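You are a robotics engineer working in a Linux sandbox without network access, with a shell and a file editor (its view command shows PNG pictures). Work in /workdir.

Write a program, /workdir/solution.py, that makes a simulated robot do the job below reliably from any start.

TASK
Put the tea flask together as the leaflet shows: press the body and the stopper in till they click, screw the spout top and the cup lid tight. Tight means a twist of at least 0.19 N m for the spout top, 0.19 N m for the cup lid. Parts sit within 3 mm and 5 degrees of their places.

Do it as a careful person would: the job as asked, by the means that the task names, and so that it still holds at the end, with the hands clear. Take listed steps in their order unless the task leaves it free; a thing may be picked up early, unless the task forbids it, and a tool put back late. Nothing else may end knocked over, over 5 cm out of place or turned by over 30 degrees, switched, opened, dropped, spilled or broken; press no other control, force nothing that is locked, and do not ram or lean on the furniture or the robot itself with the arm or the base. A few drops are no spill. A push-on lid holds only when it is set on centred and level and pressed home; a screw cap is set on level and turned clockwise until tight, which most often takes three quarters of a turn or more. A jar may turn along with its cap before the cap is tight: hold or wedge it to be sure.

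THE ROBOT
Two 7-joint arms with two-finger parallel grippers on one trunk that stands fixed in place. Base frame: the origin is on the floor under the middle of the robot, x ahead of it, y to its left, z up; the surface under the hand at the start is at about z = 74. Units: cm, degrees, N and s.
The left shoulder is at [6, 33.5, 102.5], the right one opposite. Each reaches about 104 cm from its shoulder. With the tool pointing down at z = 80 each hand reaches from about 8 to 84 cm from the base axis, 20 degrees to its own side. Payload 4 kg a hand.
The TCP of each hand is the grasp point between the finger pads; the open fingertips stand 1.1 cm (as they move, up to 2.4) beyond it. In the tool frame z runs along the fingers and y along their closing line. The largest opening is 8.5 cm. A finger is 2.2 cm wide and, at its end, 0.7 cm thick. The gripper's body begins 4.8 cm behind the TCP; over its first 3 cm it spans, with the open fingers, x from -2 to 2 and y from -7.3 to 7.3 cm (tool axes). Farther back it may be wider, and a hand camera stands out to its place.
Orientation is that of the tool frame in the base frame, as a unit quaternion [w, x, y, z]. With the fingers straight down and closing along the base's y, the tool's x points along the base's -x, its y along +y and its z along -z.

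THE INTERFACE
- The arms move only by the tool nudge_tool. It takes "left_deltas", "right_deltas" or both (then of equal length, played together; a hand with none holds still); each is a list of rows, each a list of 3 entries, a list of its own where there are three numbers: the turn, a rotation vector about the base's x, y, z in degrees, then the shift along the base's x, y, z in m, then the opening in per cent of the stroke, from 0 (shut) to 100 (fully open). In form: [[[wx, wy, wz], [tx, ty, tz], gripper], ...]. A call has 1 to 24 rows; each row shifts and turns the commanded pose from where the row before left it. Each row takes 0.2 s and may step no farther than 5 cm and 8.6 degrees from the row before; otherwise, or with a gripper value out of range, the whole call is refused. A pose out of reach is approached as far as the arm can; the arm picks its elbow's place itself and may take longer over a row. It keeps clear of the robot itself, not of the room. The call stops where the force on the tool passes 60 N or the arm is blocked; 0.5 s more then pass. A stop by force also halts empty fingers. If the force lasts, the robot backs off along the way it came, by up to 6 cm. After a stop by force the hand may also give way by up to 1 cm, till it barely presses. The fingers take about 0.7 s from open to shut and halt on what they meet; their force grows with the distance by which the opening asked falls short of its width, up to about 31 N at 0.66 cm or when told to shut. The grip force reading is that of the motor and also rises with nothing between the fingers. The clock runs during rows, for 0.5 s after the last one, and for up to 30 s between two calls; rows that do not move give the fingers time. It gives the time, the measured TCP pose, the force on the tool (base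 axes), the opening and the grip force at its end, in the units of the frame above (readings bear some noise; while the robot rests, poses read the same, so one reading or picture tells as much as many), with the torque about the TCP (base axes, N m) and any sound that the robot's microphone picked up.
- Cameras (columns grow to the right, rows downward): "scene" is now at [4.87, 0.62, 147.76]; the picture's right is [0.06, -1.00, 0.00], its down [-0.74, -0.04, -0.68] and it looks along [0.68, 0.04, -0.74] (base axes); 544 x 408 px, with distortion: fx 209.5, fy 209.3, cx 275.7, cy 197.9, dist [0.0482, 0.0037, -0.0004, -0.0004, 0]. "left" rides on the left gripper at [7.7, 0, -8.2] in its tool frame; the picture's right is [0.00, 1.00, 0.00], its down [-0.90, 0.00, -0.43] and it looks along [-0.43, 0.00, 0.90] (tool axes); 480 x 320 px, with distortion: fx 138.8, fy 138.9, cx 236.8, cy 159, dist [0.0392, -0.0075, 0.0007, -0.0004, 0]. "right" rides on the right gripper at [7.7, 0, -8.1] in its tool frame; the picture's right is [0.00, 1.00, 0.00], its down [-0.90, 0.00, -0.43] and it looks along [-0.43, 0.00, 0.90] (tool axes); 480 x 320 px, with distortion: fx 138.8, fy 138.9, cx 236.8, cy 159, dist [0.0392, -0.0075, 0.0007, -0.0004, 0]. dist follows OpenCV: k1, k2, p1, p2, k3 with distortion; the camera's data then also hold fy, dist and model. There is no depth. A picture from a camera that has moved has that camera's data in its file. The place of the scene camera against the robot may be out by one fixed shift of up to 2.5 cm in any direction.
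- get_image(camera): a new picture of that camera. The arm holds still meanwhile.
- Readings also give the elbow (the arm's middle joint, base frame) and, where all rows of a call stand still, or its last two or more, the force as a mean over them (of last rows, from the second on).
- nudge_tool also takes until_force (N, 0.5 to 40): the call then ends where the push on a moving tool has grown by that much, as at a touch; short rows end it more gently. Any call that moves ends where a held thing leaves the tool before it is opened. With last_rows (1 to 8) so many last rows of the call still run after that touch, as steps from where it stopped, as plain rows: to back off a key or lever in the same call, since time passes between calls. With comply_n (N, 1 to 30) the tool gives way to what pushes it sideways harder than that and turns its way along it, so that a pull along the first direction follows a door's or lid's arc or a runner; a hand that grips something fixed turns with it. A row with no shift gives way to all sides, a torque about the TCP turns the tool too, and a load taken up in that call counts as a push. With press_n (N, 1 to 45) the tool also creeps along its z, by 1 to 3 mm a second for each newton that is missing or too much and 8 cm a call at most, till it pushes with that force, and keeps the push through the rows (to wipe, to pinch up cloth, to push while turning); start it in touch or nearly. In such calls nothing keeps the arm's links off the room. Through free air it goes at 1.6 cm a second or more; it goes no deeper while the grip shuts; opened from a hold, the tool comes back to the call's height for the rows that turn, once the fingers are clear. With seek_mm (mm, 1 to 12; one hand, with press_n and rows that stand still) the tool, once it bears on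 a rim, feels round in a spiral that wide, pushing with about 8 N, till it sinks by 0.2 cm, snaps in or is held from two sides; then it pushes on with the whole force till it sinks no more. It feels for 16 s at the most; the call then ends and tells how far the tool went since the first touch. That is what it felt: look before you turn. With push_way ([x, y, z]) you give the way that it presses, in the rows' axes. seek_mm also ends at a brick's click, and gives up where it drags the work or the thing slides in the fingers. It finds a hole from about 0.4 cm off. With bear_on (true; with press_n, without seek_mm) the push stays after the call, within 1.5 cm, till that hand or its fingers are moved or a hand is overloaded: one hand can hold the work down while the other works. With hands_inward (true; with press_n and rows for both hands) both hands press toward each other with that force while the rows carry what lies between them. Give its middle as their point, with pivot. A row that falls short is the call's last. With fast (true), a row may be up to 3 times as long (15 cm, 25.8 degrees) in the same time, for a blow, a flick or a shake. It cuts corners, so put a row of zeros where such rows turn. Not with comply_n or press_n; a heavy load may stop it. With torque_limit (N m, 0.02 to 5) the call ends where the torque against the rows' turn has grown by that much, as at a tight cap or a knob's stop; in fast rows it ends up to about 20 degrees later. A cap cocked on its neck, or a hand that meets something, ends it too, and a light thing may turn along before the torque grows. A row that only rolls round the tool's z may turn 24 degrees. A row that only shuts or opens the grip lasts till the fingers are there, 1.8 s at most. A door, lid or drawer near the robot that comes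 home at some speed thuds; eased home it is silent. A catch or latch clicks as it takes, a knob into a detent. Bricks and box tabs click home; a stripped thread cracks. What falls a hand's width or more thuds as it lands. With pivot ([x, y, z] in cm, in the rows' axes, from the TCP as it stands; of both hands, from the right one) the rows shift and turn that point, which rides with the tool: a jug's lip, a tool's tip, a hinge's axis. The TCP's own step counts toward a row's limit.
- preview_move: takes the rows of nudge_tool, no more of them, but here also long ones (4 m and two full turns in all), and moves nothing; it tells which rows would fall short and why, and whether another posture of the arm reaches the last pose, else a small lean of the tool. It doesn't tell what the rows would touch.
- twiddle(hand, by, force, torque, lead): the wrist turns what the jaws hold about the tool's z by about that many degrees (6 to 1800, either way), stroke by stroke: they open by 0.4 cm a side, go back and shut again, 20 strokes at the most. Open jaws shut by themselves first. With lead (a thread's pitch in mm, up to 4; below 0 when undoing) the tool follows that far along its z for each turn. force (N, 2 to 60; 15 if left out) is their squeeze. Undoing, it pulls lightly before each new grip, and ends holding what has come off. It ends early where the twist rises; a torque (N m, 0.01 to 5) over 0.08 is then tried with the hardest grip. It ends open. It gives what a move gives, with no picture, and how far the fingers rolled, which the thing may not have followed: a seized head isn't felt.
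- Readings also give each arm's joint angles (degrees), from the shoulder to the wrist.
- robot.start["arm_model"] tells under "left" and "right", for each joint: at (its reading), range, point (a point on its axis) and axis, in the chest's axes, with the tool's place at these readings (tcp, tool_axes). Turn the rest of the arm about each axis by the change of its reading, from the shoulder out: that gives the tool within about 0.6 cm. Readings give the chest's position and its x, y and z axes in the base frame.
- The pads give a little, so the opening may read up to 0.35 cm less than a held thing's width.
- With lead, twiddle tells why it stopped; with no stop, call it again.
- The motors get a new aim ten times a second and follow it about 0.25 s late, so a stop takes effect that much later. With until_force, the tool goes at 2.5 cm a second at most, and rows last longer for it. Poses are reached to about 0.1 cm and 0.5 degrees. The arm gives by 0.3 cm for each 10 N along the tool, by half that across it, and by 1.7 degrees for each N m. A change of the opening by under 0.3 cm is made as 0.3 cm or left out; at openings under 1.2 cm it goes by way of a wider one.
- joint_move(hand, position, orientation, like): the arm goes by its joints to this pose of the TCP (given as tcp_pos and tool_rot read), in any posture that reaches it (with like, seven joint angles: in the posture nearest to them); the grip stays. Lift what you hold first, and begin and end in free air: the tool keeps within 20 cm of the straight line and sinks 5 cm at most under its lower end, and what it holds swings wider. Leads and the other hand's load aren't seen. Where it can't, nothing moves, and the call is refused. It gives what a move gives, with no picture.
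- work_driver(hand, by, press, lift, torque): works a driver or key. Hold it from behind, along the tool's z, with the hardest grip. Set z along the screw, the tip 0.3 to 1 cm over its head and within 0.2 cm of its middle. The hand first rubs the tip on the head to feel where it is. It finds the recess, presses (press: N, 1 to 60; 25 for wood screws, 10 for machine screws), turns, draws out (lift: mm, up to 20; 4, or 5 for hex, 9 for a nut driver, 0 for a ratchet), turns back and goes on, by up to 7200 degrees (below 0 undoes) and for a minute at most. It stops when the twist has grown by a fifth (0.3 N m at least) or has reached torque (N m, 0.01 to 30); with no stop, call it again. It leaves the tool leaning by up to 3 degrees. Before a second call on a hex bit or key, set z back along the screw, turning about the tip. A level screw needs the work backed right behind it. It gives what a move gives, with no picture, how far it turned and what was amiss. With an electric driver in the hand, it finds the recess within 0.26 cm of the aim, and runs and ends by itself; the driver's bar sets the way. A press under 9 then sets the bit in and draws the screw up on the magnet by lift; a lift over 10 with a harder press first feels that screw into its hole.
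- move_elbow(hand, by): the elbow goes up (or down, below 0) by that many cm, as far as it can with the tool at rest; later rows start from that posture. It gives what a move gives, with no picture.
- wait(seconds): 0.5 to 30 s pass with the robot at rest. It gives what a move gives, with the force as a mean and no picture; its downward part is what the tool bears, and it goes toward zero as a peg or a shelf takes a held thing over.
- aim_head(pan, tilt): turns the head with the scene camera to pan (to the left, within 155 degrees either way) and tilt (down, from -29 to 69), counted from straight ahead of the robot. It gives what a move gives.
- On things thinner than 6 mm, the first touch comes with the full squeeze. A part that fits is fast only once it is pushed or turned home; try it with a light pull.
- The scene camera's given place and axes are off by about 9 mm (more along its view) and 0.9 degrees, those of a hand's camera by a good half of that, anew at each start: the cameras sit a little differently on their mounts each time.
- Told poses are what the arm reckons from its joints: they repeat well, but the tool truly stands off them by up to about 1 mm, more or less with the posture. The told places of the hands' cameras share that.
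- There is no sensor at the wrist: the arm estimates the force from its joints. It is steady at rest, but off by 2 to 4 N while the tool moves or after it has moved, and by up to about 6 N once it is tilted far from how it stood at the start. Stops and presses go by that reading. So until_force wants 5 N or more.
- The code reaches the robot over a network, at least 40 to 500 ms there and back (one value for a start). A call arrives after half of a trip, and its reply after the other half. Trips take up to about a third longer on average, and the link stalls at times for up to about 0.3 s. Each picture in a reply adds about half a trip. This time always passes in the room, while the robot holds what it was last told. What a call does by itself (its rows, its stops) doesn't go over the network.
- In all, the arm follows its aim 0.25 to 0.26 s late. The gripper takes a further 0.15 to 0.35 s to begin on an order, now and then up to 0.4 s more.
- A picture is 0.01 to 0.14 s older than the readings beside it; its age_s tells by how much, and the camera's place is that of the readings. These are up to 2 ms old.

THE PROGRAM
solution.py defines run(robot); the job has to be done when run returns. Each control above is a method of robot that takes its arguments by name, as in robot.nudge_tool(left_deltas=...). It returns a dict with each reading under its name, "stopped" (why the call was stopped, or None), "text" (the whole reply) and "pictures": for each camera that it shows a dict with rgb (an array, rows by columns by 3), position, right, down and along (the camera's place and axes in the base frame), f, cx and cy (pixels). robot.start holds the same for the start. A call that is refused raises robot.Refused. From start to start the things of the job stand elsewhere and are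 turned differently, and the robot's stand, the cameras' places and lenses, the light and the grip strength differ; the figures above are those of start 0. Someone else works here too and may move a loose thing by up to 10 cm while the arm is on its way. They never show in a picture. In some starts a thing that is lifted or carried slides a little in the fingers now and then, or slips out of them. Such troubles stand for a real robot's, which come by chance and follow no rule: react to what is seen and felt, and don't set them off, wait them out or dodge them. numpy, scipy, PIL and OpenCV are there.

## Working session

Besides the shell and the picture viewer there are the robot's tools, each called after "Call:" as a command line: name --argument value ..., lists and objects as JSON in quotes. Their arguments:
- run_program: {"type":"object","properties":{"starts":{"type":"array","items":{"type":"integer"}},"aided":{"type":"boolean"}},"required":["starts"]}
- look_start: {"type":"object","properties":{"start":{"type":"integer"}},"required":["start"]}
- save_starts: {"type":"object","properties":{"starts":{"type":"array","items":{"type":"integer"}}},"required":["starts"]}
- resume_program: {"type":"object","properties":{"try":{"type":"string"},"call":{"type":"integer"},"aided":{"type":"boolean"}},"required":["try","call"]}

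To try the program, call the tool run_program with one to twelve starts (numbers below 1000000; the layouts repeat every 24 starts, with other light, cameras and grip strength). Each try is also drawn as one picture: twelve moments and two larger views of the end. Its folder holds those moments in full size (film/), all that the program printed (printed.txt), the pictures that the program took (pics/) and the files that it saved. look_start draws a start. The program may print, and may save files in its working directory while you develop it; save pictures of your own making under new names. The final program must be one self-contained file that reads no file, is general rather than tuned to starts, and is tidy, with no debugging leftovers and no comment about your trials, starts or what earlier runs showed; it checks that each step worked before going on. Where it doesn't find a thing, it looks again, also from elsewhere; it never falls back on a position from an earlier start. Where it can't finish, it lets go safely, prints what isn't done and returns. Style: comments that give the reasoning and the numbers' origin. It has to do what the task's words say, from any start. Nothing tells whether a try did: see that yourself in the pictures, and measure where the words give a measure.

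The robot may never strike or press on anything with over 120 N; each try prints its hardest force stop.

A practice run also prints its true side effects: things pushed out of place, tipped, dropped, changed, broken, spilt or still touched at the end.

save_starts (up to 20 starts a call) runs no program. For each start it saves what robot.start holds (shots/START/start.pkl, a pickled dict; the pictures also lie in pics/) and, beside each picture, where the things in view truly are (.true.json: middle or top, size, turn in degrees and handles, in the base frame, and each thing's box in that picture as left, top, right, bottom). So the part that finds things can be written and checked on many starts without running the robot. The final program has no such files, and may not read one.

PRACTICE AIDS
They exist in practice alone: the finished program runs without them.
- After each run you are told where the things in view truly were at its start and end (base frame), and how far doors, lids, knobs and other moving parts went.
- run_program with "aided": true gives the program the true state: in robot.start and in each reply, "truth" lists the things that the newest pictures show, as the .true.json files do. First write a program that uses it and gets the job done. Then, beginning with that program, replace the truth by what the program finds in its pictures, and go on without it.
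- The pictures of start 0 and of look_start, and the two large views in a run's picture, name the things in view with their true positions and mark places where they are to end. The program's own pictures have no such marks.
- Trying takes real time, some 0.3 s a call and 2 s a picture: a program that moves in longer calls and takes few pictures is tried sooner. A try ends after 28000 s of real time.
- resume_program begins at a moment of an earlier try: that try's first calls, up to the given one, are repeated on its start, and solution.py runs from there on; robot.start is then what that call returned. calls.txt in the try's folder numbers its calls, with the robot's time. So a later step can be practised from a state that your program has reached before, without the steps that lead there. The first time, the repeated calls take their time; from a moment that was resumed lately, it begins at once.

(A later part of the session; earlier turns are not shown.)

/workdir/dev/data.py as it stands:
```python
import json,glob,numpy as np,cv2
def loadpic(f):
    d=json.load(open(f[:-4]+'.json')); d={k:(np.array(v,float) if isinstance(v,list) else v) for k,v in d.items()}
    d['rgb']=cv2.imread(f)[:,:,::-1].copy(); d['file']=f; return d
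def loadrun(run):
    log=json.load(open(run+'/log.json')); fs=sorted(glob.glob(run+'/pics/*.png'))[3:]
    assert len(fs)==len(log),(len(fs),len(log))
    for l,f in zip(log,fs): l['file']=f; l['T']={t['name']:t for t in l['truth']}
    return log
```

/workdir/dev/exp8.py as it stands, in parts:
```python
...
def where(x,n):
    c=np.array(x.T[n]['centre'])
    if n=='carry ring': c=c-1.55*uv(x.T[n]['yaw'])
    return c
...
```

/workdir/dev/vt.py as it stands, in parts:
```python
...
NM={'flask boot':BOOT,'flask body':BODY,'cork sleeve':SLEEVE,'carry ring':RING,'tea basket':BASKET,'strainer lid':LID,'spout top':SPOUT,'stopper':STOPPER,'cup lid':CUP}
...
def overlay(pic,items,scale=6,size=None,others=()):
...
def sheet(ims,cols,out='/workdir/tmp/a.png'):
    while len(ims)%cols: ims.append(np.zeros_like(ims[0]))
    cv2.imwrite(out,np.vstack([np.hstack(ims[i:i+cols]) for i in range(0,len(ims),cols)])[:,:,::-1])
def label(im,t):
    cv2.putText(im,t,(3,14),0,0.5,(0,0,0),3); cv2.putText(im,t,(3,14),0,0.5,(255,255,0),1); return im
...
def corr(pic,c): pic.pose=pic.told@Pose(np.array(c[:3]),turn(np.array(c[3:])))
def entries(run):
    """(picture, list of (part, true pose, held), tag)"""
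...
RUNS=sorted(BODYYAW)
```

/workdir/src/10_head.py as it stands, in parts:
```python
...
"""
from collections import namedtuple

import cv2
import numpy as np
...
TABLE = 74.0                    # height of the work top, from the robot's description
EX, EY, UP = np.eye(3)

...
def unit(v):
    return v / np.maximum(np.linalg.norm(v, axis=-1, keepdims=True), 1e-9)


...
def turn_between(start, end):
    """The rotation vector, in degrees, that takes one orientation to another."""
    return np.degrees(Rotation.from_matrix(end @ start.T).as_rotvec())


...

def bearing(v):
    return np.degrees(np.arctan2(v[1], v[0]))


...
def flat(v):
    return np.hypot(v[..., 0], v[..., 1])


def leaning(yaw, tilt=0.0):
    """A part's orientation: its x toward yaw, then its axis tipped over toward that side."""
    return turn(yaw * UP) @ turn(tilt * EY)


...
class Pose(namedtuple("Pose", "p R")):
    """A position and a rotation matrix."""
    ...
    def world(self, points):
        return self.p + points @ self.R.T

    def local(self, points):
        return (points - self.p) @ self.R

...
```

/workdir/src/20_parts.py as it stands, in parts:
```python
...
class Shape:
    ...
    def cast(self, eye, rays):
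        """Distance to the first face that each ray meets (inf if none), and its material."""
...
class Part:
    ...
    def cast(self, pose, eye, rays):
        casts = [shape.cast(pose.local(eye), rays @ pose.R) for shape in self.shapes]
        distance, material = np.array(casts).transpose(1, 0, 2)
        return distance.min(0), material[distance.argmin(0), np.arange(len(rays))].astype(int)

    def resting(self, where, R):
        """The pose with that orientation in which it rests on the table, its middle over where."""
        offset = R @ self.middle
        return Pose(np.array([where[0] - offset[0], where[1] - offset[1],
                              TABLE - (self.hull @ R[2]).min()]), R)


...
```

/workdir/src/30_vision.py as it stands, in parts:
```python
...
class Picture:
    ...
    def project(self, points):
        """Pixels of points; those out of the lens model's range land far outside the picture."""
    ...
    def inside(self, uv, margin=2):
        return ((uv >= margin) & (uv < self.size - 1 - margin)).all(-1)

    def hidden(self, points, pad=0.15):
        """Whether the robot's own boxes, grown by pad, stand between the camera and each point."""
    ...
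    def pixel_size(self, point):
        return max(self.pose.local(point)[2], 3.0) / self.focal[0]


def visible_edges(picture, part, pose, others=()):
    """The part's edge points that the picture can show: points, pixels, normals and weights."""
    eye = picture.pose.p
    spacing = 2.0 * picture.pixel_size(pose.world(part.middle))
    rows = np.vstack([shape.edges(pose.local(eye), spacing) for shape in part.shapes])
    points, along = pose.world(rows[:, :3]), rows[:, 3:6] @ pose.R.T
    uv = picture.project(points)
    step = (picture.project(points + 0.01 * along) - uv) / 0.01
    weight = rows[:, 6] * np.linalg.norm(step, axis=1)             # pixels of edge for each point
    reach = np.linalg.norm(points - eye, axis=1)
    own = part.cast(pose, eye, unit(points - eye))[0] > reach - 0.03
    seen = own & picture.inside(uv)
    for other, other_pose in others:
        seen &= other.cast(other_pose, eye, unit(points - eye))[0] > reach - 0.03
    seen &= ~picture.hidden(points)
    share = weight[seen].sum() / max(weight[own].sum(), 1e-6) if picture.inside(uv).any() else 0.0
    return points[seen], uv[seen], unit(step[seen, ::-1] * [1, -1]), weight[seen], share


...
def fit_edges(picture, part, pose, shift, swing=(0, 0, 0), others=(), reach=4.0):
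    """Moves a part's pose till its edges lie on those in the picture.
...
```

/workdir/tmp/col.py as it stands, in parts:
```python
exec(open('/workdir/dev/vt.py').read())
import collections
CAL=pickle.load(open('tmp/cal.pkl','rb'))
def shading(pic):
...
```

View /workdir/tmp/a.png

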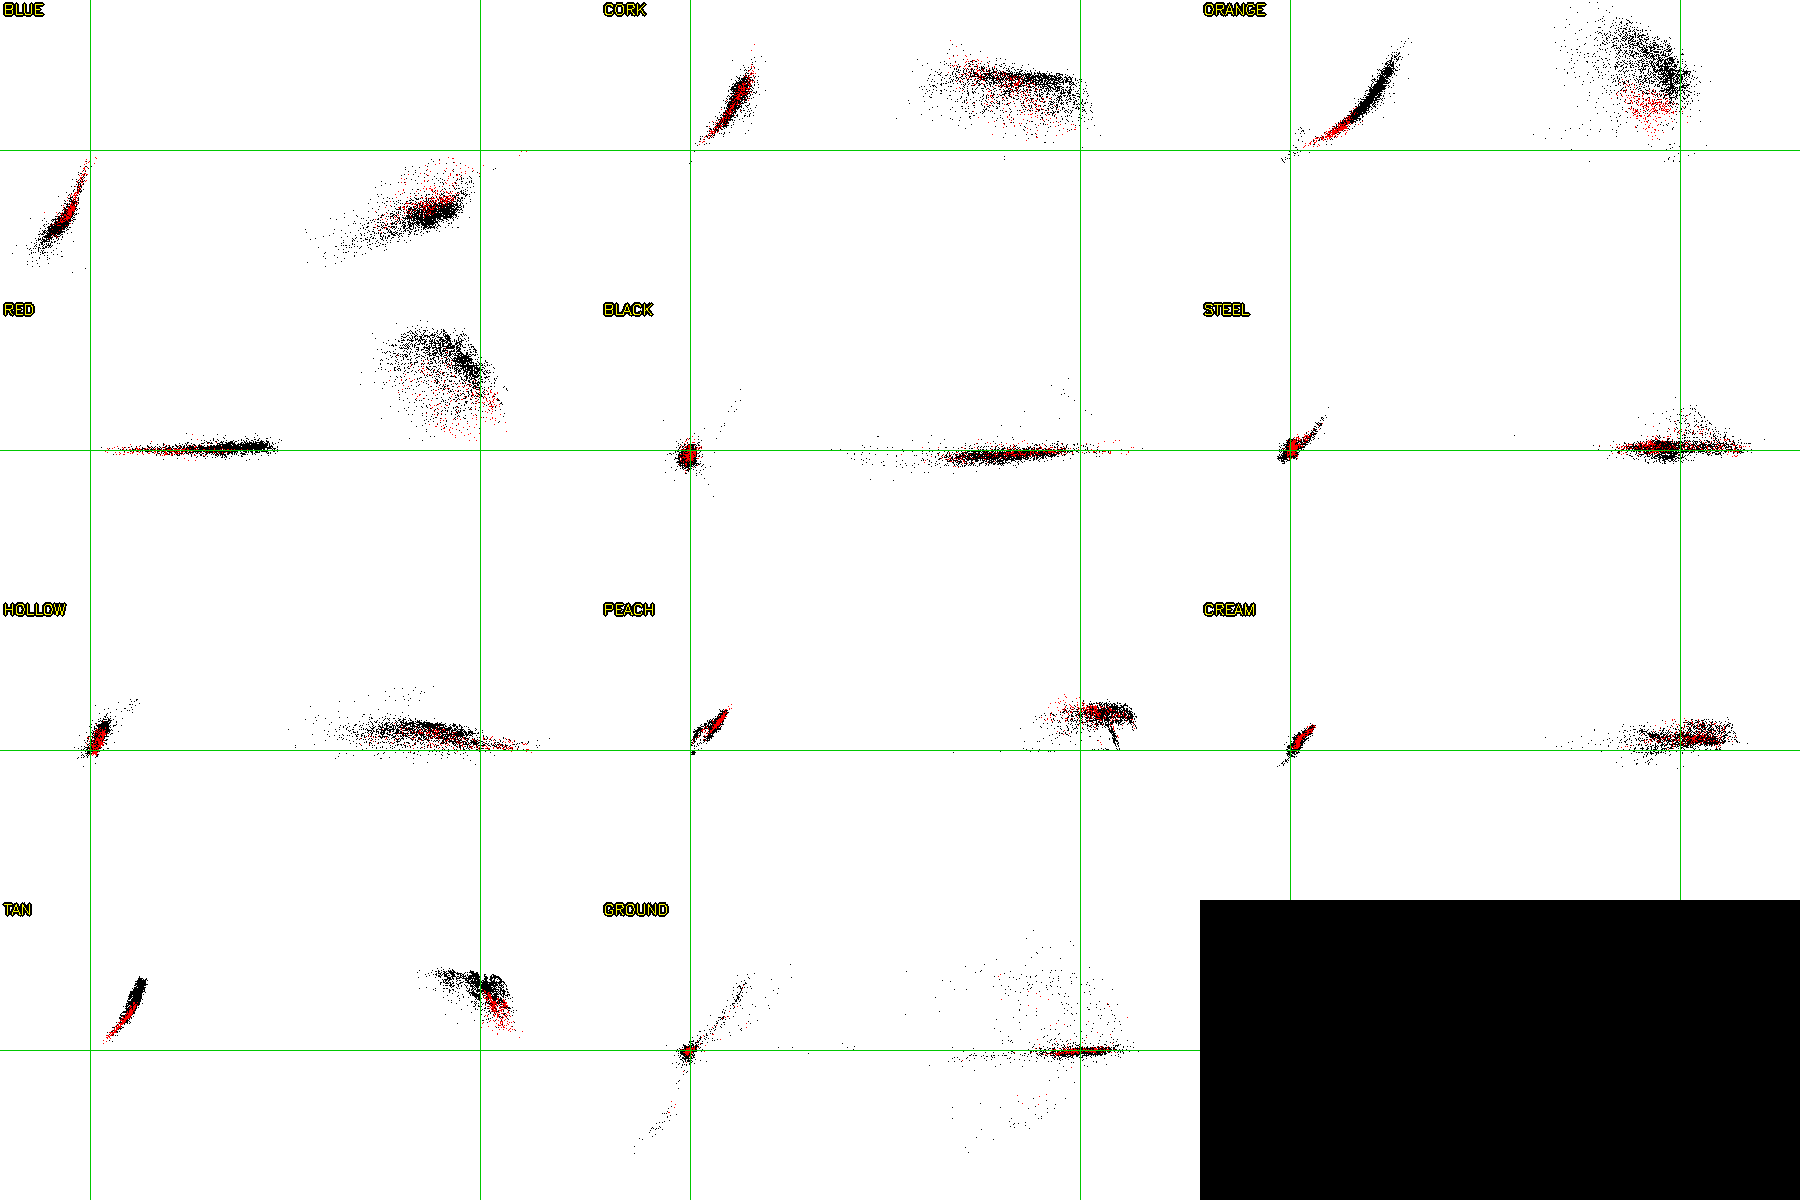

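```bash
cd /workdir; python - <<'E'
import pickle,numpy as np
acc=pickle.load(open('tmp/col.pkl','rb'))
names='BLUE CORK ORANGE RED BLACK STEEL HOLLOW PEACH CREAM TAN GROUND'.split()
B=np.array([[1/3,1/3,1/3],[1,-1,0],[0,1,-1]]).T
for k in range(11):
  for sc in (False,True):
    A=np.vstack(acc[k,sc]); c=np.exp(A@np.linalg.inv(B)); m=c.mean(1)
    a,b=(c[:,0]-c[:,1])/m,(c[:,1]-c[:,2])/m
    P=lambda x,d=2:np.percentile(x,[3,15,50,85,97]).round(d).tolist()
    print(names[k],'sc' if sc else 'h ','hue',P(np.degrees(np.arctan2(b,a)),0),'sat',P(np.hypot(a,b)),'light',P(np.log(m)))
E
```

```text
BLUE h  hue [-109.0, -107.0, -105.0, -103.0, -101.0] sat [0.34, 0.51, 0.6, 0.7, 0.83] light [-1.42, -0.96, -0.59, -0.35, -0.21]
BLUE sc hue [-109.0, -106.0, -104.0, -102.0, -99.0] sat [0.13, 0.33, 0.48, 0.57, 0.67] light [-1.13, -0.9, -0.57, -0.36, -0.19]
CORK h  hue [29.0, 34.0, 38.0, 40.0, 43.0] sat [0.26, 0.38, 0.52, 0.57, 0.63] light [-1.63, -1.2, -0.67, -0.21, -0.01]
CORK sc hue [30.0, 34.0, 37.0, 39.0, 42.0] sat [0.17, 0.3, 0.49, 0.6, 0.67] light [-1.47, -1.26, -0.85, -0.53, -0.29]
ORANGE h  hue [17.0, 19.0, 21.0, 23.0, 25.0] sat [0.34, 0.52, 0.69, 0.87, 0.97] light [-1.0, -0.61, -0.21, -0.0, 0.13]
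ORANGE sc hue [14.0, 16.0, 18.0, 21.0, 23.0] sat [0.18, 0.3, 0.39, 0.48, 0.55] light [-0.66, -0.55, -0.36, -0.19, -0.09]
RED h  hue [-2.0, -0.0, 0.0, 1.0, 2.0] sat [0.44, 0.76, 1.06, 1.28, 1.38] light [-0.93, -0.6, -0.2, 0.02, 0.16]
RED sc hue [-4.0, -2.0, -0.0, 1.0, 3.0] sat [0.23, 0.4, 0.65, 0.92, 1.1] light [-0.87, -0.61, -0.24, 0.15, 0.22]
BLACK h  hue [-153.0, -123.0, -92.0, -55.0, 102.0] sat [0.01, 0.03, 0.06, 0.09, 0.13] light [-1.74, -1.36, -0.91, -0.51, -0.17]
BLACK sc hue [-149.0, -119.0, -82.0, -4.0, 117.0] sat [0.01, 0.02, 0.04, 0.07, 0.1] light [-1.69, -1.4, -0.71, -0.1, 0.43]
STEEL h  hue [-141.0, -104.0, 23.0, 78.0, 125.0] sat [0.01, 0.02, 0.04, 0.07, 0.18] light [-0.59, -0.37, -0.13, 0.34, 0.7]
STEEL sc hue [-118.0, -68.0, 32.0, 73.0, 106.0] sat [0.01, 0.02, 0.04, 0.08, 0.17] light [-0.7, -0.49, -0.21, 0.51, 0.72]
HOLLOW h  hue [-33.0, 36.0, 52.0, 61.0, 79.0] sat [0.02, 0.06, 0.13, 0.19, 0.23] light [-1.56, -1.14, -0.62, -0.23, 0.15]
HOLLOW sc hue [-42.0, -7.0, 41.0, 57.0, 84.0] sat [0.02, 0.04, 0.09, 0.14, 0.17] light [-1.35, -0.87, -0.47, 0.21, 0.55]
PEACH h  hue [28.0, 36.0, 39.0, 43.0, 68.0] sat [0.07, 0.19, 0.27, 0.32, 0.35] light [-0.27, 0.09, 0.34, 0.5, 0.64]
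PEACH sc hue [36.0, 37.0, 38.0, 40.0, 54.0] sat [0.16, 0.23, 0.29, 0.33, 0.37] light [-0.29, -0.07, 0.2, 0.42, 0.57]
CREAM h  hue [-63.0, 16.0, 41.0, 52.0, 64.0] sat [0.02, 0.05, 0.09, 0.15, 0.21] light [-0.62, -0.28, 0.16, 0.43, 0.57]
CREAM sc hue [11.0, 29.0, 41.0, 48.0, 55.0] sat [0.04, 0.06, 0.1, 0.18, 0.22] light [-0.44, -0.16, 0.16, 0.37, 0.52]
TAN h  hue [33.0, 36.0, 39.0, 41.0, 43.0] sat [0.32, 0.41, 0.49, 0.55, 0.58] light [-0.39, -0.07, 0.11, 0.24, 0.34]
TAN sc hue [31.0, 33.0, 34.0, 36.0, 38.0] sat [0.17, 0.24, 0.36, 0.41, 0.45] light [0.09, 0.14, 0.21, 0.33, 0.39]
GROUND h  hue [-175.0, -156.0, -77.0, 132.0, 174.0] sat [0.0, 0.01, 0.02, 0.05, 0.52] light [-0.87, -0.24, -0.0, 0.2, 0.37]
GROUND sc hue [-170.0, -146.0, -92.0, 51.0, 171.0] sat [0.0, 0.01, 0.02, 0.03, 0.39] light [-0.56, -0.29, -0.04, 0.23, 0.35]
```

```bash
cd /workdir; python - <<'E'
s=open('src/10_head.py').read()
s=s.replace("from collections import namedtuple\n","from collections import namedtuple\nfrom functools import cached_property\n")
s=s.replace('''def bearing(v):''','''def ramp(x, zero, one):
    return np.clip((x - zero) / (one - zero), 0, 1)


def grid(xs, ys, z=TABLE):
    return np.stack(np.meshgrid(xs, ys, [z], indexing="ij"), -1).reshape(-1, 3)


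def bearing(v):''')
open('src/10_head.py','w').write(s)
s=open('src/30_vision.py').read()
s=s.replace('''

def visible_edges(''','''
    @cached_property
    def rays(self):
        """Unit rays in the camera's axes through every third pixel."""
        u, v = np.meshgrid(*(np.arange(1.0, n + 1, 3) for n in self.size))
        seen = xy = (np.stack([u, v], -1) - self.centre) / self.focal
        for _ in range(4):
            r2 = (xy ** 2).sum(-1, keepdims=True)
            xy = seen / (1 + self.dist[0] * r2 + self.dist[1] * r2 * r2)
        return unit(np.dstack([xy, np.ones(u.shape)]))

    def survey_table(self, leaflet, pad):
        """Works out how well each pixel suits each material, and which pixels show the table's room.

        Light and colour cast vary, so colours are taken relative to the bare table, whose shading
        is fitted as a smooth surface that parts and shadows don't pull on."""
        rays = self.rays.reshape(-1, 3) @ self.pose.R.T
        ends = self.pose.p + rays * ((self.pose.p[2] - TABLE) / np.maximum(-rays[:, 2:], 0.02))
        free = ~self.hidden(ends, pad)
        if leaflet is not None:
            free &= ~leaflet.hides(self.pose.p, ends)
        bare = (free & in_area(ends, ROOM)).reshape(self.rays.shape[:2])
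        self.free = cv2.resize(free.reshape(bare.shape).astype(np.uint8), None, fx=3, fy=3,
                               interpolation=cv2.INTER_NEAREST)
        logs = np.log(cv2.GaussianBlur(self.rgb, (0, 0), 0.6) + 6)
        u, v = np.meshgrid(*(np.linspace(-1, 1, n, dtype=np.float32) for n in self.size))
        basis = np.dstack([np.ones_like(u), u, v, u * u, u * v, v * v])
        rows, cols = np.minimum(np.array(np.nonzero(bare)) * 3 + 1, self.size[::-1, None] - 1)
        terms, values = basis[rows, cols], logs[rows, cols]
        colour = np.median(values if len(values) else logs.reshape(-1, 3), 0)
        level, shade = (values - colour).mean(1), np.zeros(6)
        for width in (0.3, 0.15, 0.08, 0.05):
            weighted = terms.T / (1 + ((level - terms @ shade) / width) ** 2) ** 2
            shade = np.linalg.solve(weighted @ terms + np.eye(6), weighted @ level)
        ratio = np.exp(logs - colour - np.clip(basis @ shade, -0.6, 0.6)[..., None])
        self.fitness = material_fitness(ratio.astype(np.float32))

    def lookup(self, points):
        """Row and column of each point, and whether that pixel can be used."""
        uv = self.project(points)
        col, row = np.moveaxis(np.clip(np.rint(uv), 0, self.size - 1).astype(int), -1, 0)
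        return row, col, self.inside(uv, 0) & (self.free[row, col] > 0)


def material_fitness(ratio):
    """From 0 to 1 for each material. Shine and blur change a colour's strength but hardly its hue,
    so the hue decides; the bounds enclose nineteen in twenty pixels of each material."""
    mean = ratio.mean(2)
    a, b = (ratio[..., 0] - ratio[..., 1]) / mean, (ratio[..., 1] - ratio[..., 2]) / mean
    hue, tint, light = np.degrees(np.arctan2(b, a)), np.hypot(a, b), np.log(mean)

    def coloured(middle, width, weakest):
        return ramp(np.abs(hue - middle), 2 * width, width) * ramp(tint, weakest, 1.8 * weakest)

    grey = ramp(tint, 0.3, 0.18)
    metal = grey * (0.4 + 0.6 * ramp(np.abs(light), 0.1, 0.3))     # it may mirror the table
    fitness = {BLUE: coloured(-105, 12, 0.14) * ramp(light, 0.1, -0.2),
               CORK: coloured(37, 6, 0.2) * ramp(light, 0.3, 0.0),
               TAN: coloured(37, 6, 0.15) * ramp(light, -0.6, -0.3),
               PEACH: coloured(39, 8, 0.09) * ramp(tint, 0.5, 0.38) * ramp(light, -0.7, -0.3),
               ORANGE: coloured(20, 5, 0.15), RED: coloured(0, 5, 0.2),
               BLACK: ramp(tint, 0.22, 0.12) * ramp(light, -0.15, -0.55),
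               HOLLOW: grey * ramp(light, -0.05, -0.5), STEEL: metal, CREAM: metal,
               GROUND: ramp(tint, 0.14, 0.07) * ramp(light, 0.35, 0.18) * ramp(light, -0.8, -0.45)}
    return np.array([fitness[m] for m in range(GROUND + 1)], np.float32)


def in_area(points, area):
    (x0, x1), (y0, y1) = area
    return (x0 < points[..., 0]) & (points[..., 0] < x1) & (y0 < points[..., 1]) & (points[..., 1] < y1)


def colour_scores(picture, part, pose, shifts):
    """How well the colours suit the part at pose, moved by each of some small shifts (0 to 1):
    its faces must show their materials, and there should be table around it."""
    eye, middle = picture.pose.p, pose.world(part.middle)
    gap = max(0.4, 1.5 * picture.pixel_size(middle))
    half = 1.1 * np.linalg.norm(part.hull - part.middle, axis=1).max() + gap + 0.3
    way = unit(middle - eye)
    across = unit(np.cross(way, UP + 0.01 * EX))
    ticks = np.linspace(-half, half, 36)
    plane = (middle + ticks[:, None, None] * across + ticks[:, None] * np.cross(way, across)).reshape(-1, 3)
    rays = unit(plane - eye)
    distance, material = part.cast(pose, eye, rays)
    hit = np.isfinite(distance)
    plane[hit] = eye + rays[hit] * distance[hit, None]
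    cell = ticks[1] - ticks[0]
    away = cell * cv2.distanceTransform((~hit).reshape(36, 36).astype(np.uint8), cv2.DIST_L2, 3).ravel()
    material = np.where(hit, material, np.where((away >= gap) & (away < gap + 1.1 * cell), GROUND, -1))
    total, weights, around = 0.0, 1e-6, 0.0
    for m in set(material) - {-1}:
        points = plane[material == m]
        weight = np.sqrt(len(points))                    # small faces, like a knob, tell much
        points = points[np.unique(np.linspace(0, len(points) - 1, 40).astype(int))]
        row, col, usable = picture.lookup(points + shifts[:, None])
        score = np.where(usable, picture.fitness[m, row, col], 0.5 if m == GROUND else 0.15).mean(1)
        if m == GROUND:
            around = score
        else:
            total, weights = total + weight * score, weights + weight
    return total / weights * (0.25 + 0.75 * around)


def scan(picture, part, orientations, area, count):
    """The few likeliest resting poses of a part within an area of the table, by colour."""
    (x0, x1), (y0, y1) = area
    centre = np.array([(x0 + x1) / 2, (y0 + y1) / 2, TABLE])
    step = np.clip(1.2 * picture.pixel_size(centre), 0.35, 0.6) * (1.5 if part is BODY else 1)
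    spots = grid(np.arange(x0, x1, step), np.arange(y0, y1, step))
    # Only spots with something other than table at the part's middle are worth scoring.
    row, col, usable = picture.lookup(spots + min(part.height, part.radius) / 2 * UP)
    marks = [m for shape in part.shapes for m in shape.material]
    marked = cv2.blur(picture.fitness[list(set(marks) - {STEEL, CREAM})].max(0), (3, 3))
    span = 2 * int(np.ceil(part.radius / picture.pixel_size(centre))) + 1
    spots = spots[usable & (cv2.dilate(marked, np.ones((span, span), np.uint8))[row, col] > 0.35)]
    # A part looks much the same within a tile a third as wide as it is far away.
    tile = np.linalg.norm(centre - picture.pose.p) / 3
    tiles = np.unique(np.floor(spots[:, :2] / tile), axis=0, return_inverse=True)[1].ravel()
    scores = np.zeros((len(spots), len(orientations)))
    for t in set(tiles):
        mine = spots[tiles == t]
        for k, R in enumerate(orientations):
            scores[tiles == t, k] = colour_scores(picture, part, part.resting(mine.mean(0), R),
                                                  mine - mine.mean(0))
    best, poses = scores.max(1), []
    while len(poses) < count and len(best) and best.max() > 0.2:
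        i = best.argmax()
        poses.append(part.resting(spots[i], orientations[scores[i].argmax()]))
        best[flat(spots - spots[i]) < part.radius] = 0
    return poses


Sighting = namedtuple("Sighting", "score fit")


def examine(picture, part, pose, slack=1.0, others=()):
    """Fits a resting part near pose, and scores the result by its edges and colours together."""
    swing = (0, 0, 10) if part is RING or 20 < pose.tilt < 160 else (0, 0, 0)
    reach = np.clip(slack / picture.pixel_size(pose.p), 3, 8)
    fit = fit_edges(picture, part, pose, (slack, slack, 0), swing, others, reach)
    colour = colour_scores(picture, part, fit.pose, np.zeros((1, 3)))[0]
    return Sighting(np.sqrt(fit.match * colour * ramp(fit.share, 0.2, 0.6)), fit)


class Leaflet:
    """The instruction board. It is 42 by 31 cm and leans back by 35 degrees; its frame has the
    origin in the middle of its foot, x to the back and y to the left."""
    SLOPE = np.array([np.sin(np.radians(35)), 0, np.cos(np.radians(35))])

    def __init__(self, foot, yaw):
        self.pose = Pose(np.array([*foot[:2], TABLE]), leaning(yaw))

    @classmethod
    def find(cls, picture):
        """Finds it by two drawings: the blue boot at top left and the brown top view at bottom right."""
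        angle = np.radians(np.arange(0, 360, 45))
        feet = grid(np.arange(65, 125, 1.0), np.arange(-35, 45, 1.0))
        best = (0.5, None)
        for yaw in range(-24, 25, 3):
            score = 0
            for material, left, up, wide, high in ((BLUE, 16.3, 22.2, 3.7, 2.4), (CORK, -8.4, 5.4, 3.2, 3.2)):
                for size, sign in ((0.7, 1), (1.4, -1)):
                    ring = (np.outer(left + size * wide * np.cos(angle), EY)
                            + np.outer(up + size * high * np.sin(angle), cls.SLOPE))
                    row, col, _ = picture.lookup(feet[:, None] + ring @ leaning(yaw).T)
                    score = score + sign * picture.fitness[material, row, col].mean(1) / 2
            if score.max() > best[0]:
                best = (score.max(), cls(feet[score > score.max() - 0.02].mean(0), yaw))
        return best[1]

    def hides(self, eye, points):
        start, way = self.pose.local(eye), (points - eye) @ self.pose.R
        normal = np.cross(EY, self.SLOPE)
        t = -(start @ normal) / np.where(np.abs(way @ normal) < 1e-9, 1e-9, way @ normal)
        hit = start + t[:, None] * way
        return (t > 0) & (t < 1) & (np.abs(hit[:, 1]) < 22) & (hit @ self.SLOPE < 33)


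def visible_edges(''',1)
open('src/30_vision.py','w').write(s)
s=open('src/10_head.py').read()
s=s.replace("EX, EY, UP =","ROOM = ((28.0, 100.0), (-54.0, 48.0))      # x and y of the table between its front edge, the wall on\n                                           # the left and the other kit on the right\nEX, EY, UP =")
open('src/10_head.py','w').write(s)
E
cat > tmp/t2.py <<'E'
exec(open('/workdir/dev/vt.py').read())
import time
ims=[]
def ors(P): return [leaning(y,90) for y in range(0,360,15)] if P is BODY else [leaning(y) for y in range(0,360,30)] if P is RING else [np.eye(3)]
for run in RUNS:
    if '013' not in run: continue
    pic,items,tag=entries(run)[0]; t0=time.time()
    pic.survey_table(None,1); lf=Leaflet.find(pic); t1=time.time(); pic.survey_table(lf,1)
    txt=[]
    im=pic.rgb.astype(np.uint8).copy(); im[pic.free[:im.shape[0],:im.shape[1]]==0]//=2
    for P,pose,_ in items:
        S=sorted([examine(pic,P,p) for p in scan(pic,P,ors(P),ROOM,5)],key=lambda s:-s.score)
        d=[np.linalg.norm(s.fit.pose.world(P.middle)-pose.world(P.middle)) for s in S]
        good=[s.score for s,e in zip(S,d) if e<5]; bad=[s.score for s,e in zip(S,d) if e>=5]
        txt.append(f'{P.name.split()[-1][:4]} {max(good+[0]):.2f}/{max(bad+[0]):.2f}')
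        if S:
            for u in visible_edges(pic,P,S[0].fit.pose)[1]: im[int(u[1]+.5),int(u[0]+.5)]=(0,255,0)
    print(run[9:],lf.pose.p.round(),round(bearing(lf.pose.R[:,0])),' '.join(txt),round(t1-t0,1),round(time.time()-t1,1))
    ims.append(im[40:320,60:500])
sheet(ims,4)
E
python tmp/t2.py
```

```text
start1 [ 85. -10.  74.] 0 boot 0.80/0.22 slee 0.67/0.32 ring 0.44/0.24 bask 0.71/0.53 lid 0.00/0.65 body 0.71/0.52 top 0.80/0.37 stop 0.81/0.00 lid 0.68/0.59 0.3 2.9
start10 [86.  8. 74.] 9 boot 0.86/0.14 slee 0.72/0.22 ring 0.59/0.27 bask 0.00/0.50 lid 0.00/0.70 body 0.00/0.39 top 0.80/0.35 stop 0.83/0.00 lid 0.71/0.59 0.3 2.5
start11 [83.  1. 74.] 0 boot 0.83/0.15 slee 0.71/0.00 ring 0.57/0.32 bask 0.46/0.64 lid 0.00/0.70 body 0.74/0.55 top 0.75/0.40 stop 0.79/0.00 lid 0.72/0.54 0.3 3.3
start13 [79. -5. 74.] 0 boot 0.77/0.15 slee 0.55/0.25 ring 0.54/0.23 bask 0.76/0.54 lid 0.00/0.52 body 0.68/0.51 top 0.71/0.35 stop 0.78/0.00 lid 0.74/0.51 0.3 3.4
start14 [80.  6. 74.] -3 boot 0.86/0.00 slee 0.68/0.12 ring 0.56/0.27 bask 0.00/0.63 lid 0.00/0.54 body 0.55/0.28 top 0.74/0.43 stop 0.83/0.00 lid 0.76/0.55 0.3 2.6
start17 [81. -7. 74.] 0 boot 0.78/0.15 slee 0.62/0.34 ring 0.45/0.26 bask 0.74/0.55 lid 0.78/0.63 body 0.73/0.41 top 0.72/0.36 stop 0.80/0.00 lid 0.74/0.53 0.3 3.3
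start18 [79. -3. 74.] -3 boot 0.67/0.00 slee 0.75/0.00 ring 0.58/0.27 bask 0.53/0.60 lid 0.00/0.62 body 0.44/0.57 top 0.75/0.41 stop 0.84/0.00 lid 0.78/0.57 0.3 2.7
start2 [83.  3. 74.] 0 boot 0.83/0.18 slee 0.61/0.26 ring 0.52/0.24 bask 0.00/0.56 lid 0.00/0.57 body 0.71/0.40 top 0.81/0.36 stop 0.84/0.00 lid 0.74/0.60 0.3 3.6
start20 [85.  1. 74.] 0 boot 0.86/0.20 slee 0.73/0.36 ring 0.49/0.21 bask 0.00/0.62 lid 0.00/0.71 body 0.66/0.43 top 0.79/0.39 stop 0.82/0.00 lid 0.71/0.61 0.3 2.6
start9 [85. -1. 74.] 0 boot 0.83/0.00 slee 0.67/0.34 ring 0.58/0.00 bask 0.75/0.58 lid 0.00/0.68 body 0.74/0.48 top 0.79/0.40 stop 0.82/0.00 lid 0.72/0.58 0.3 2.7
```

View /workdir/tmp/a.png

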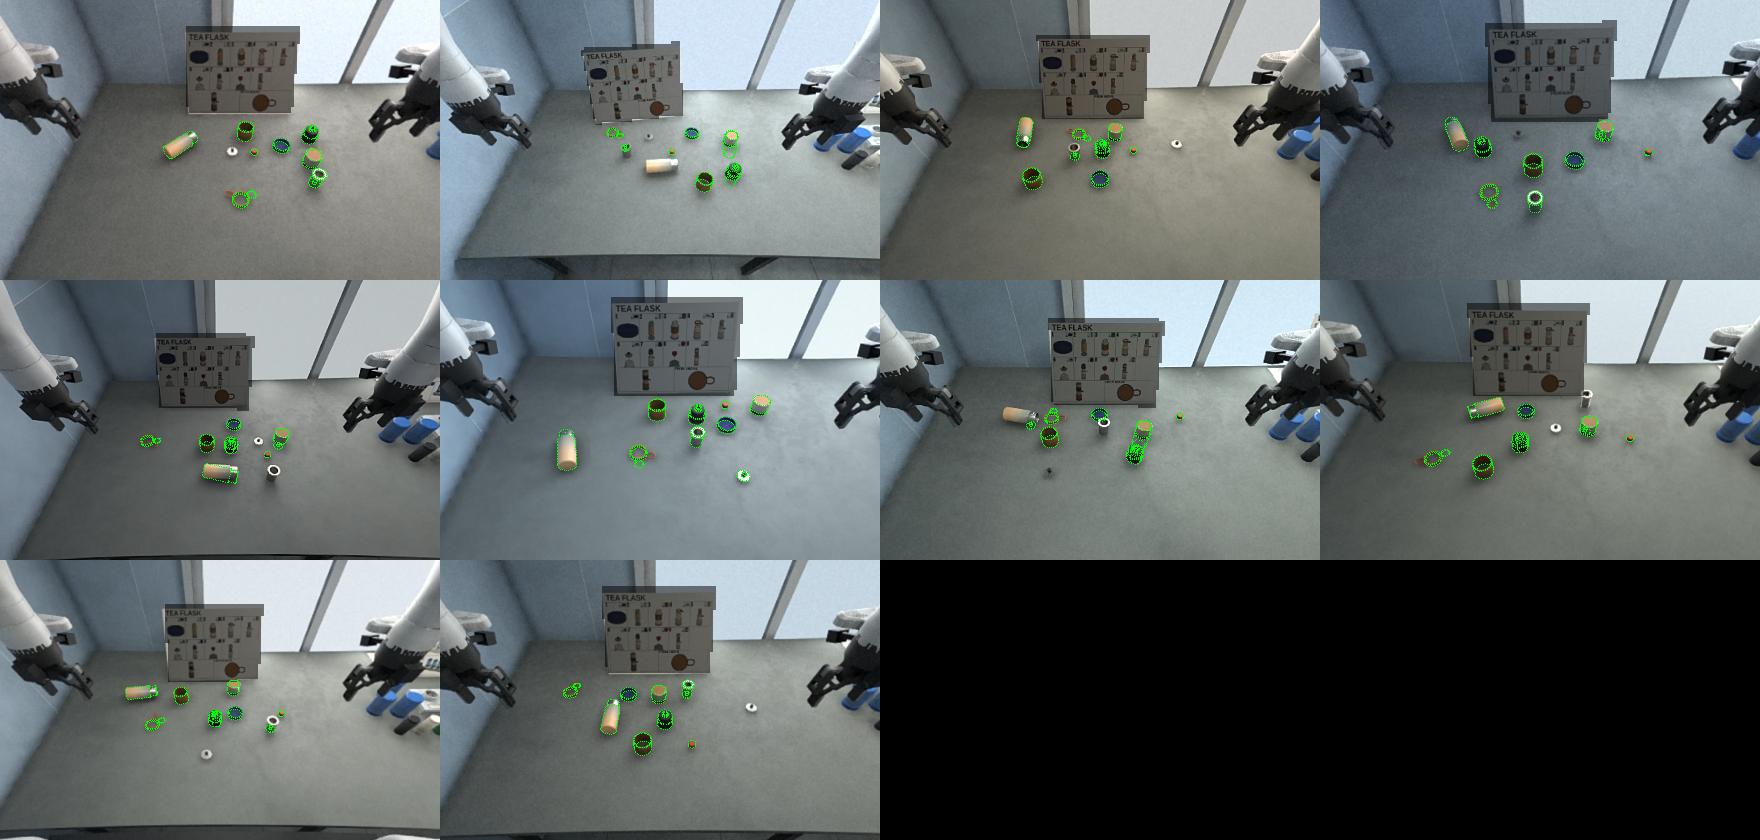

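```bash
cd /workdir; python - <<'E'
s=open('src/30_vision.py').read()
s=s.replace('''            total, weights = total + weight * score, weights + weight
    return total / weights * (0.25 + 0.75 * around)''','''            total, weights = total + weight * np.log(score + 0.05), weights + weight
    return (np.exp(total / weights) - 0.05) * (0.25 + 0.75 * around)''')
s=s.replace("marked = cv2.blur(picture.fitness[list(set(marks) - {STEEL, CREAM})].max(0), (3, 3))","marked = cv2.blur(picture.fitness[list(set(marks) - {CREAM})].max(0), (2, 2))")
s=s.replace("np.ones((span, span), np.uint8))[row, col] > 0.35)]","np.ones((span, span), np.uint8))[row, col] > 0.55)]")
s=s.replace('''    def lookup(self, points):''','''    def exclude(self, placed):
        """Leaves out the pixels that these parts, of known pose, account for."""
        self.free = self.open.copy()
        for part, pose in placed:
            uv = self.project(pose.world(part.hull))
            if self.inside(uv, 0).any() and uv.min() > -999:
                outline = cv2.convexHull(np.rint(uv).astype(np.int32))
                cv2.fillConvexPoly(self.free, outline, 0)
                cv2.polylines(self.free, [outline], True, 0, 2)

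    def lookup(self, points):''')
s=s.replace('''        self.free = cv2.resize(free.reshape(bare.shape).astype(np.uint8), None, fx=3, fy=3,
                               interpolation=cv2.INTER_NEAREST)''','''        self.free = self.open = cv2.resize(free.reshape(bare.shape).astype(np.uint8), None, fx=3,
                                           fy=3, interpolation=cv2.INTER_NEAREST)''')
s=s.replace("row, col, usable = picture.lookup(spots + min(part.height, part.radius) / 2 * UP)","row, col, usable = picture.lookup(spots + min(part.height / 2, part.radius) * UP)")
open('src/30_vision.py','w').write(s)
E
cat > tmp/t2.py <<'E'
exec(open('/workdir/dev/vt.py').read())
import time
ims=[]
def ors(P): return [leaning(y,90) for y in range(0,360,15)] if P is BODY else [leaning(y) for y in range(0,360,30)] if P is RING else [np.eye(3)]
for run in RUNS:
    if '013' not in run: continue
    pic,items,tag=entries(run)[0]; t0=time.time(); T={P:p for P,p,_ in items}
    pic.survey_table(None,1); lf=Leaflet.find(pic); t1=time.time(); pic.survey_table(lf,1)
    txt=[]; placed=[]
    im=pic.rgb.astype(np.uint8).copy()
    for P in (BOOT,STOPPER,SLEEVE,SPOUT,RING,CUP,BODY,BASKET,LID):
        pose=T[P]; pic.exclude(placed)
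        S=sorted([examine(pic,P,p,others=placed) for p in scan(pic,P,ors(P),ROOM,6)],key=lambda s:-s.score)
        d=[np.linalg.norm(s.fit.pose.world(P.middle)-pose.world(P.middle)) for s in S]
        good=[s.score for s,e in zip(S,d) if e<5]; bad=[s.score for s,e in zip(S,d) if e>=5]
        txt.append(f'{P.name[:4]} {max(good+[0]):.2f}/{max(bad+[0]):.2f}')
        if S:
            placed.append((P,S[0].fit.pose))
            for u in visible_edges(pic,P,S[0].fit.pose)[1]: im[int(u[1]+.5),int(u[0]+.5)]=(0,255,0)
    print(run[9:],' '.join(txt),round(time.time()-t1,1))
    ims.append(im[40:320,60:500])
sheet(ims,4)
E
python tmp/t2.py
cat > tmp/t3.py <<'E'
exec(open('/workdir/dev/vt.py').read())
import time,collections
CAL=pickle.load(open('tmp/cal.pkl','rb')); rng=np.random.default_rng(0)
def ors(P): return [leaning(y,90) for y in range(0,360,15)] if P is BODY else [leaning(y) for y in range(0,360,30)] if P is RING else [np.eye(3)]
res=collections.defaultdict(list); ims=[]
for run in RUNS[int(sys.argv[1])::2]:
    if '013' not in run: continue
    E=entries(run); pic=E[0][0]; corr(pic,CAL[run,'scene']); pic.survey_table(None,1); lf=Leaflet.find(pic)
    for pic,items,tag in E[3:]:
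        if tag.split()[-1] not in ('high','low'): continue
        corr(pic,CAL[run,pic.camera]); pic.survey_table(lf,.3)
        for P,pose,_ in items:
            m=pose.world(P.middle); D=np.linalg.norm(m-pic.pose.p); own=NM[tag.rsplit(' ',1)[0]] is P
            if D>38 or not pic.inside(pic.project(m),12) or visible_edges(pic,P,pose)[4]<0.8: continue
            if not own and rng.random()<0.5: continue
            oth=[(Q,q) for Q,q,_ in items if Q is not P]; pic.exclude(oth); t0=time.time()
            c=m[:2]+rng.uniform(-5,5,2)
            S=sorted([examine(pic,P,p,others=oth) for p in scan(pic,P,ors(P),((c[0]-12,c[0]+12),(c[1]-12,c[1]+12)),4)],key=lambda s:-s.score)
            d=[np.linalg.norm(s.fit.pose.world(P.middle)-m) for s in S]
            good=[(s.score,e,s) for s,e in zip(S,d) if e<1.2]; bad=[s.score for s,e in zip(S,d) if e>=3]
            g=max(good,key=lambda g:g[0]) if good else (0,9,None)
            ang=np.linalg.norm(turn_between(pose.R,g[2].fit.pose.R)) if g[2] and P in(RING,BODY) else 0
            res[P.name,own].append((g[0],max(bad+[0]),g[1],ang,time.time()-t0))
            if (g[0]<0.45 or max(bad+[0])>0.45 or ang>10 or g[1]>.3) and len(ims)<36: ims.append(label(overlay(pic,[(P,S[0].fit.pose if S else pose)]),f'{g[0]:.2f}/{max(bad+[0]):.2f} e{g[1]:.2f} D{D:.0f} {pic.file[14:-4].replace("/pics","")}'))
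for k in sorted(res):
    A=np.array(res[k]); print(k,len(A),'good',np.percentile(A[:,0],[0,10,50]).round(2),'bad',np.percentile(A[:,1],[50,90,100]).round(2),'err',np.percentile(A[:,2],[50,90,100]).round(2),'ang',A[:,3].max().round(),'t',A[:,4].mean().round(2))
sheet(ims,6,f'tmp/f{sys.argv[1]}.png')
E
export OMP_NUM_THREADS=1; python tmp/t3.py 0 > tmp/o0 & python tmp/t3.py 1 >tmp/o1; wait; cat tmp/o0; cat tmp/o1
```

```text
start1 boot 0.80/0.21 stop 0.81/0.00 cork 0.67/0.32 spou 0.80/0.37 carr 0.57/0.21 cup  0.68/0.35 body 0.71/0.29 tea  0.70/0.38 stra 0.00/0.36 3.8
start10 boot 0.85/0.21 stop 0.83/0.00 cork 0.72/0.23 spou 0.80/0.35 carr 0.59/0.27 cup  0.71/0.35 body 0.69/0.22 tea  0.00/0.37 stra 0.00/0.70 3.3
start11 boot 0.83/0.15 stop 0.79/0.00 cork 0.71/0.19 spou 0.75/0.36 carr 0.57/0.29 cup  0.72/0.38 body 0.74/0.45 tea  0.46/0.49 stra 0.00/0.70 4.2
start13 boot 0.77/0.15 stop 0.80/0.00 cork 0.55/0.24 spou 0.71/0.37 carr 0.50/0.23 cup  0.74/0.26 body 0.68/0.30 tea  0.76/0.38 stra 0.55/0.36 4.2
start14 boot 0.86/0.00 stop 0.83/0.00 cork 0.68/0.12 spou 0.74/0.43 carr 0.56/0.27 cup  0.76/0.37 body 0.49/0.32 tea  0.83/0.14 stra 0.00/0.18 3.5
start17 boot 0.78/0.15 stop 0.80/0.00 cork 0.61/0.34 spou 0.72/0.36 carr 0.49/0.26 cup  0.74/0.29 body 0.72/0.25 tea  0.72/0.40 stra 0.74/0.46 4.0
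start18 boot 0.67/0.00 stop 0.85/0.00 cork 0.75/0.36 spou 0.75/0.38 carr 0.58/0.27 cup  0.78/0.47 body 0.44/0.23 tea  0.67/0.36 stra 0.54/0.43 3.2
start2 boot 0.83/0.18 stop 0.84/0.00 cork 0.62/0.20 spou 0.81/0.36 carr 0.52/0.24 cup  0.74/0.41 body 0.63/0.00 tea  0.00/0.43 stra 0.00/0.50 4.1
start20 boot 0.86/0.20 stop 0.82/0.00 cork 0.72/0.37 spou 0.79/0.39 carr 0.49/0.24 cup  0.70/0.37 body 0.61/0.37 tea  0.47/0.38 stra 0.00/0.47 2.9
start9 boot 0.83/0.00 stop 0.82/0.00 cork 0.67/0.25 spou 0.79/0.40 carr 0.50/0.18 cup  0.72/0.29 body 0.73/0.26 tea  0.74/0.36 stra 0.67/0.35 3.6
('body', False) 8 good [0.   0.3  0.64] bad [0.19 0.27 0.32] err [0.12 3.06 9.  ] ang 27.0 t 0.85
('body', True) 10 good [0.4  0.58 0.66] bad [0.23 0.29 0.31] err [0.09 0.23 1.03] ang 40.0 t 1.22
('boot', False) 12 good [0.55 0.56 0.74] bad [0.13 0.16 0.17] err [0.06 0.31 0.41] ang 0.0 t 0.08
('boot', True) 6 good [0.58 0.59 0.71] bad [0.13 0.14 0.15] err [0.08 0.14 0.14] ang 0.0 t 0.08
('carry ring', False) 8 good [0.6  0.61 0.64] bad [0.22 0.25 0.25] err [0.07 0.11 0.13] ang 164.0 t 0.27
('carry ring', True) 8 good [0.59 0.64 0.71] bad [0.26 0.27 0.28] err [0.08 0.14 0.2 ] ang 143.0 t 0.33
('cork sleeve', False) 11 good [0.52 0.53 0.59] bad [0.16 0.19 0.2 ] err [0.06 0.13 0.13] ang 0.0 t 0.07
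('cork sleeve', True) 10 good [0.   0.52 0.59] bad [0.13 0.14 0.15] err [0.03 0.97 9.  ] ang 0.0 t 0.08
('cup lid', False) 14 good [0.5  0.54 0.67] bad [0.   0.11 0.13] err [0.02 0.08 0.11] ang 0.0 t 0.13
('cup lid', True) 6 good [0.56 0.59 0.64] bad [0.   0.06 0.11] err [0.08 0.16 0.2 ] ang 0.0 t 0.13
('spout top', False) 24 good [0.   0.48 0.75] bad [0.21 0.31 0.35] err [0.07 0.56 9.  ] ang 0.0 t 0.12
('spout top', True) 10 good [0.66 0.69 0.75] bad [0.19 0.25 0.26] err [0.06 0.09 0.09] ang 0.0 t 0.12
('stopper', False) 14 good [0.65 0.68 0.75] bad [0. 0. 0.] err [0.05 0.13 0.17] ang 0.0 t 0.05
('stopper', True) 10 good [0.7  0.72 0.76] bad [0. 0. 0.] err [0.08 0.11 0.12] ang 0.0 t 0.05
('strainer lid', False) 12 good [0.46 0.54 0.61] bad [0.18 0.27 0.28] err [0.07 0.15 0.23] ang 0.0 t 0.08
('strainer lid', True) 10 good [0.7  0.72 0.76] bad [0.2  0.31 0.32] err [0.07 0.11 0.11] ang 0.0 t 0.09
('tea basket', False) 5 good [0.48 0.51 0.58] bad [0.23 0.3  0.3 ] err [0.07 0.11 0.12] ang 0.0 t 0.11
('tea basket', True) 10 good [0.6  0.63 0.69] bad [0.22 0.26 0.26] err [0.06 0.08 0.11] ang 0.0 t 0.12
('body', False) 5 good [0.   0.16 0.42] bad [0.15 0.25 0.31] err [0.07 5.63 9.  ] ang 32.0 t 1.15
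('body', True) 10 good [0.38 0.52 0.63] bad [0.15 0.27 0.29] err [0.08 0.22 0.62] ang 32.0 t 1.25
('boot', False) 8 good [0.6  0.61 0.74] bad [0.12 0.16 0.17] err [0.03 0.05 0.06] ang 0.0 t 0.08
('boot', True) 4 good [0.55 0.57 0.63] bad [0.12 0.12 0.12] err [0.08 0.11 0.11] ang 0.0 t 0.09
('carry ring', False) 8 good [0.54 0.54 0.65] bad [0.24 0.28 0.31] err [0.04 0.06 0.06] ang 106.0 t 0.28
('carry ring', True) 8 good [0.59 0.6  0.64] bad [0.24 0.28 0.29] err [0.05 0.07 0.08] ang 158.0 t 0.33
('cork sleeve', False) 6 good [0.51 0.53 0.59] bad [0.2  0.26 0.27] err [0.05 0.06 0.07] ang 0.0 t 0.08
('cork sleeve', True) 8 good [0.51 0.52 0.57] bad [0.11 0.13 0.14] err [0.04 0.07 0.08] ang 0.0 t 0.08
('cup lid', False) 9 good [0.56 0.62 0.69] bad [0.   0.13 0.23] err [0.07 0.1  0.11] ang 0.0 t 0.14
('cup lid', True) 8 good [0.56 0.58 0.62] bad [0.   0.08 0.08] err [0.09 0.17 0.27] ang 0.0 t 0.13
('spout top', False) 16 good [0.   0.66 0.73] bad [0.16 0.31 0.35] err [0.05 0.09 9.  ] ang 0.0 t 0.12
('spout top', True) 10 good [0.7  0.71 0.74] bad [0.   0.18 0.19] err [0.05 0.08 0.15] ang 0.0 t 0.13
('stopper', False) 8 good [0.62 0.66 0.7 ] bad [0. 0. 0.] err [0.07 0.1  0.14] ang 0.0 t 0.05
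('stopper', True) 8 good [0.73 0.76 0.79] bad [0. 0. 0.] err [0.05 0.07 0.07] ang 0.0 t 0.05
('strainer lid', False) 12 good [0.45 0.46 0.63] bad [0.12 0.26 0.26] err [0.07 0.46 0.81] ang 0.0 t 0.08
('strainer lid', True) 6 good [0.77 0.77 0.78] bad [0.12 0.19 0.21] err [0.06 0.07 0.08] ang 0.0 t 0.09
('tea basket', False) 6 good [0.53 0.53 0.62] bad [0.27 0.33 0.35] err [0.07 0.09 0.1 ] ang 0.0 t 0.11
('tea basket', True) 6 good [0.54 0.57 0.67] bad [0.23 0.24 0.25] err [0.07 0.1  0.11] ang 0.0 t 0.13
```

```bash
cd /workdir; python - <<'E'
import cv2,numpy as np
a,b=cv2.imread('tmp/f0.png'),cv2.imread('tmp/f1.png'); cv2.imwrite('tmp/a.png',cv2.resize(np.vstack([a,b]),None,fx=.8,fy=.8,interpolation=cv2.INTER_AREA))
E
```

```text
(no output)
```

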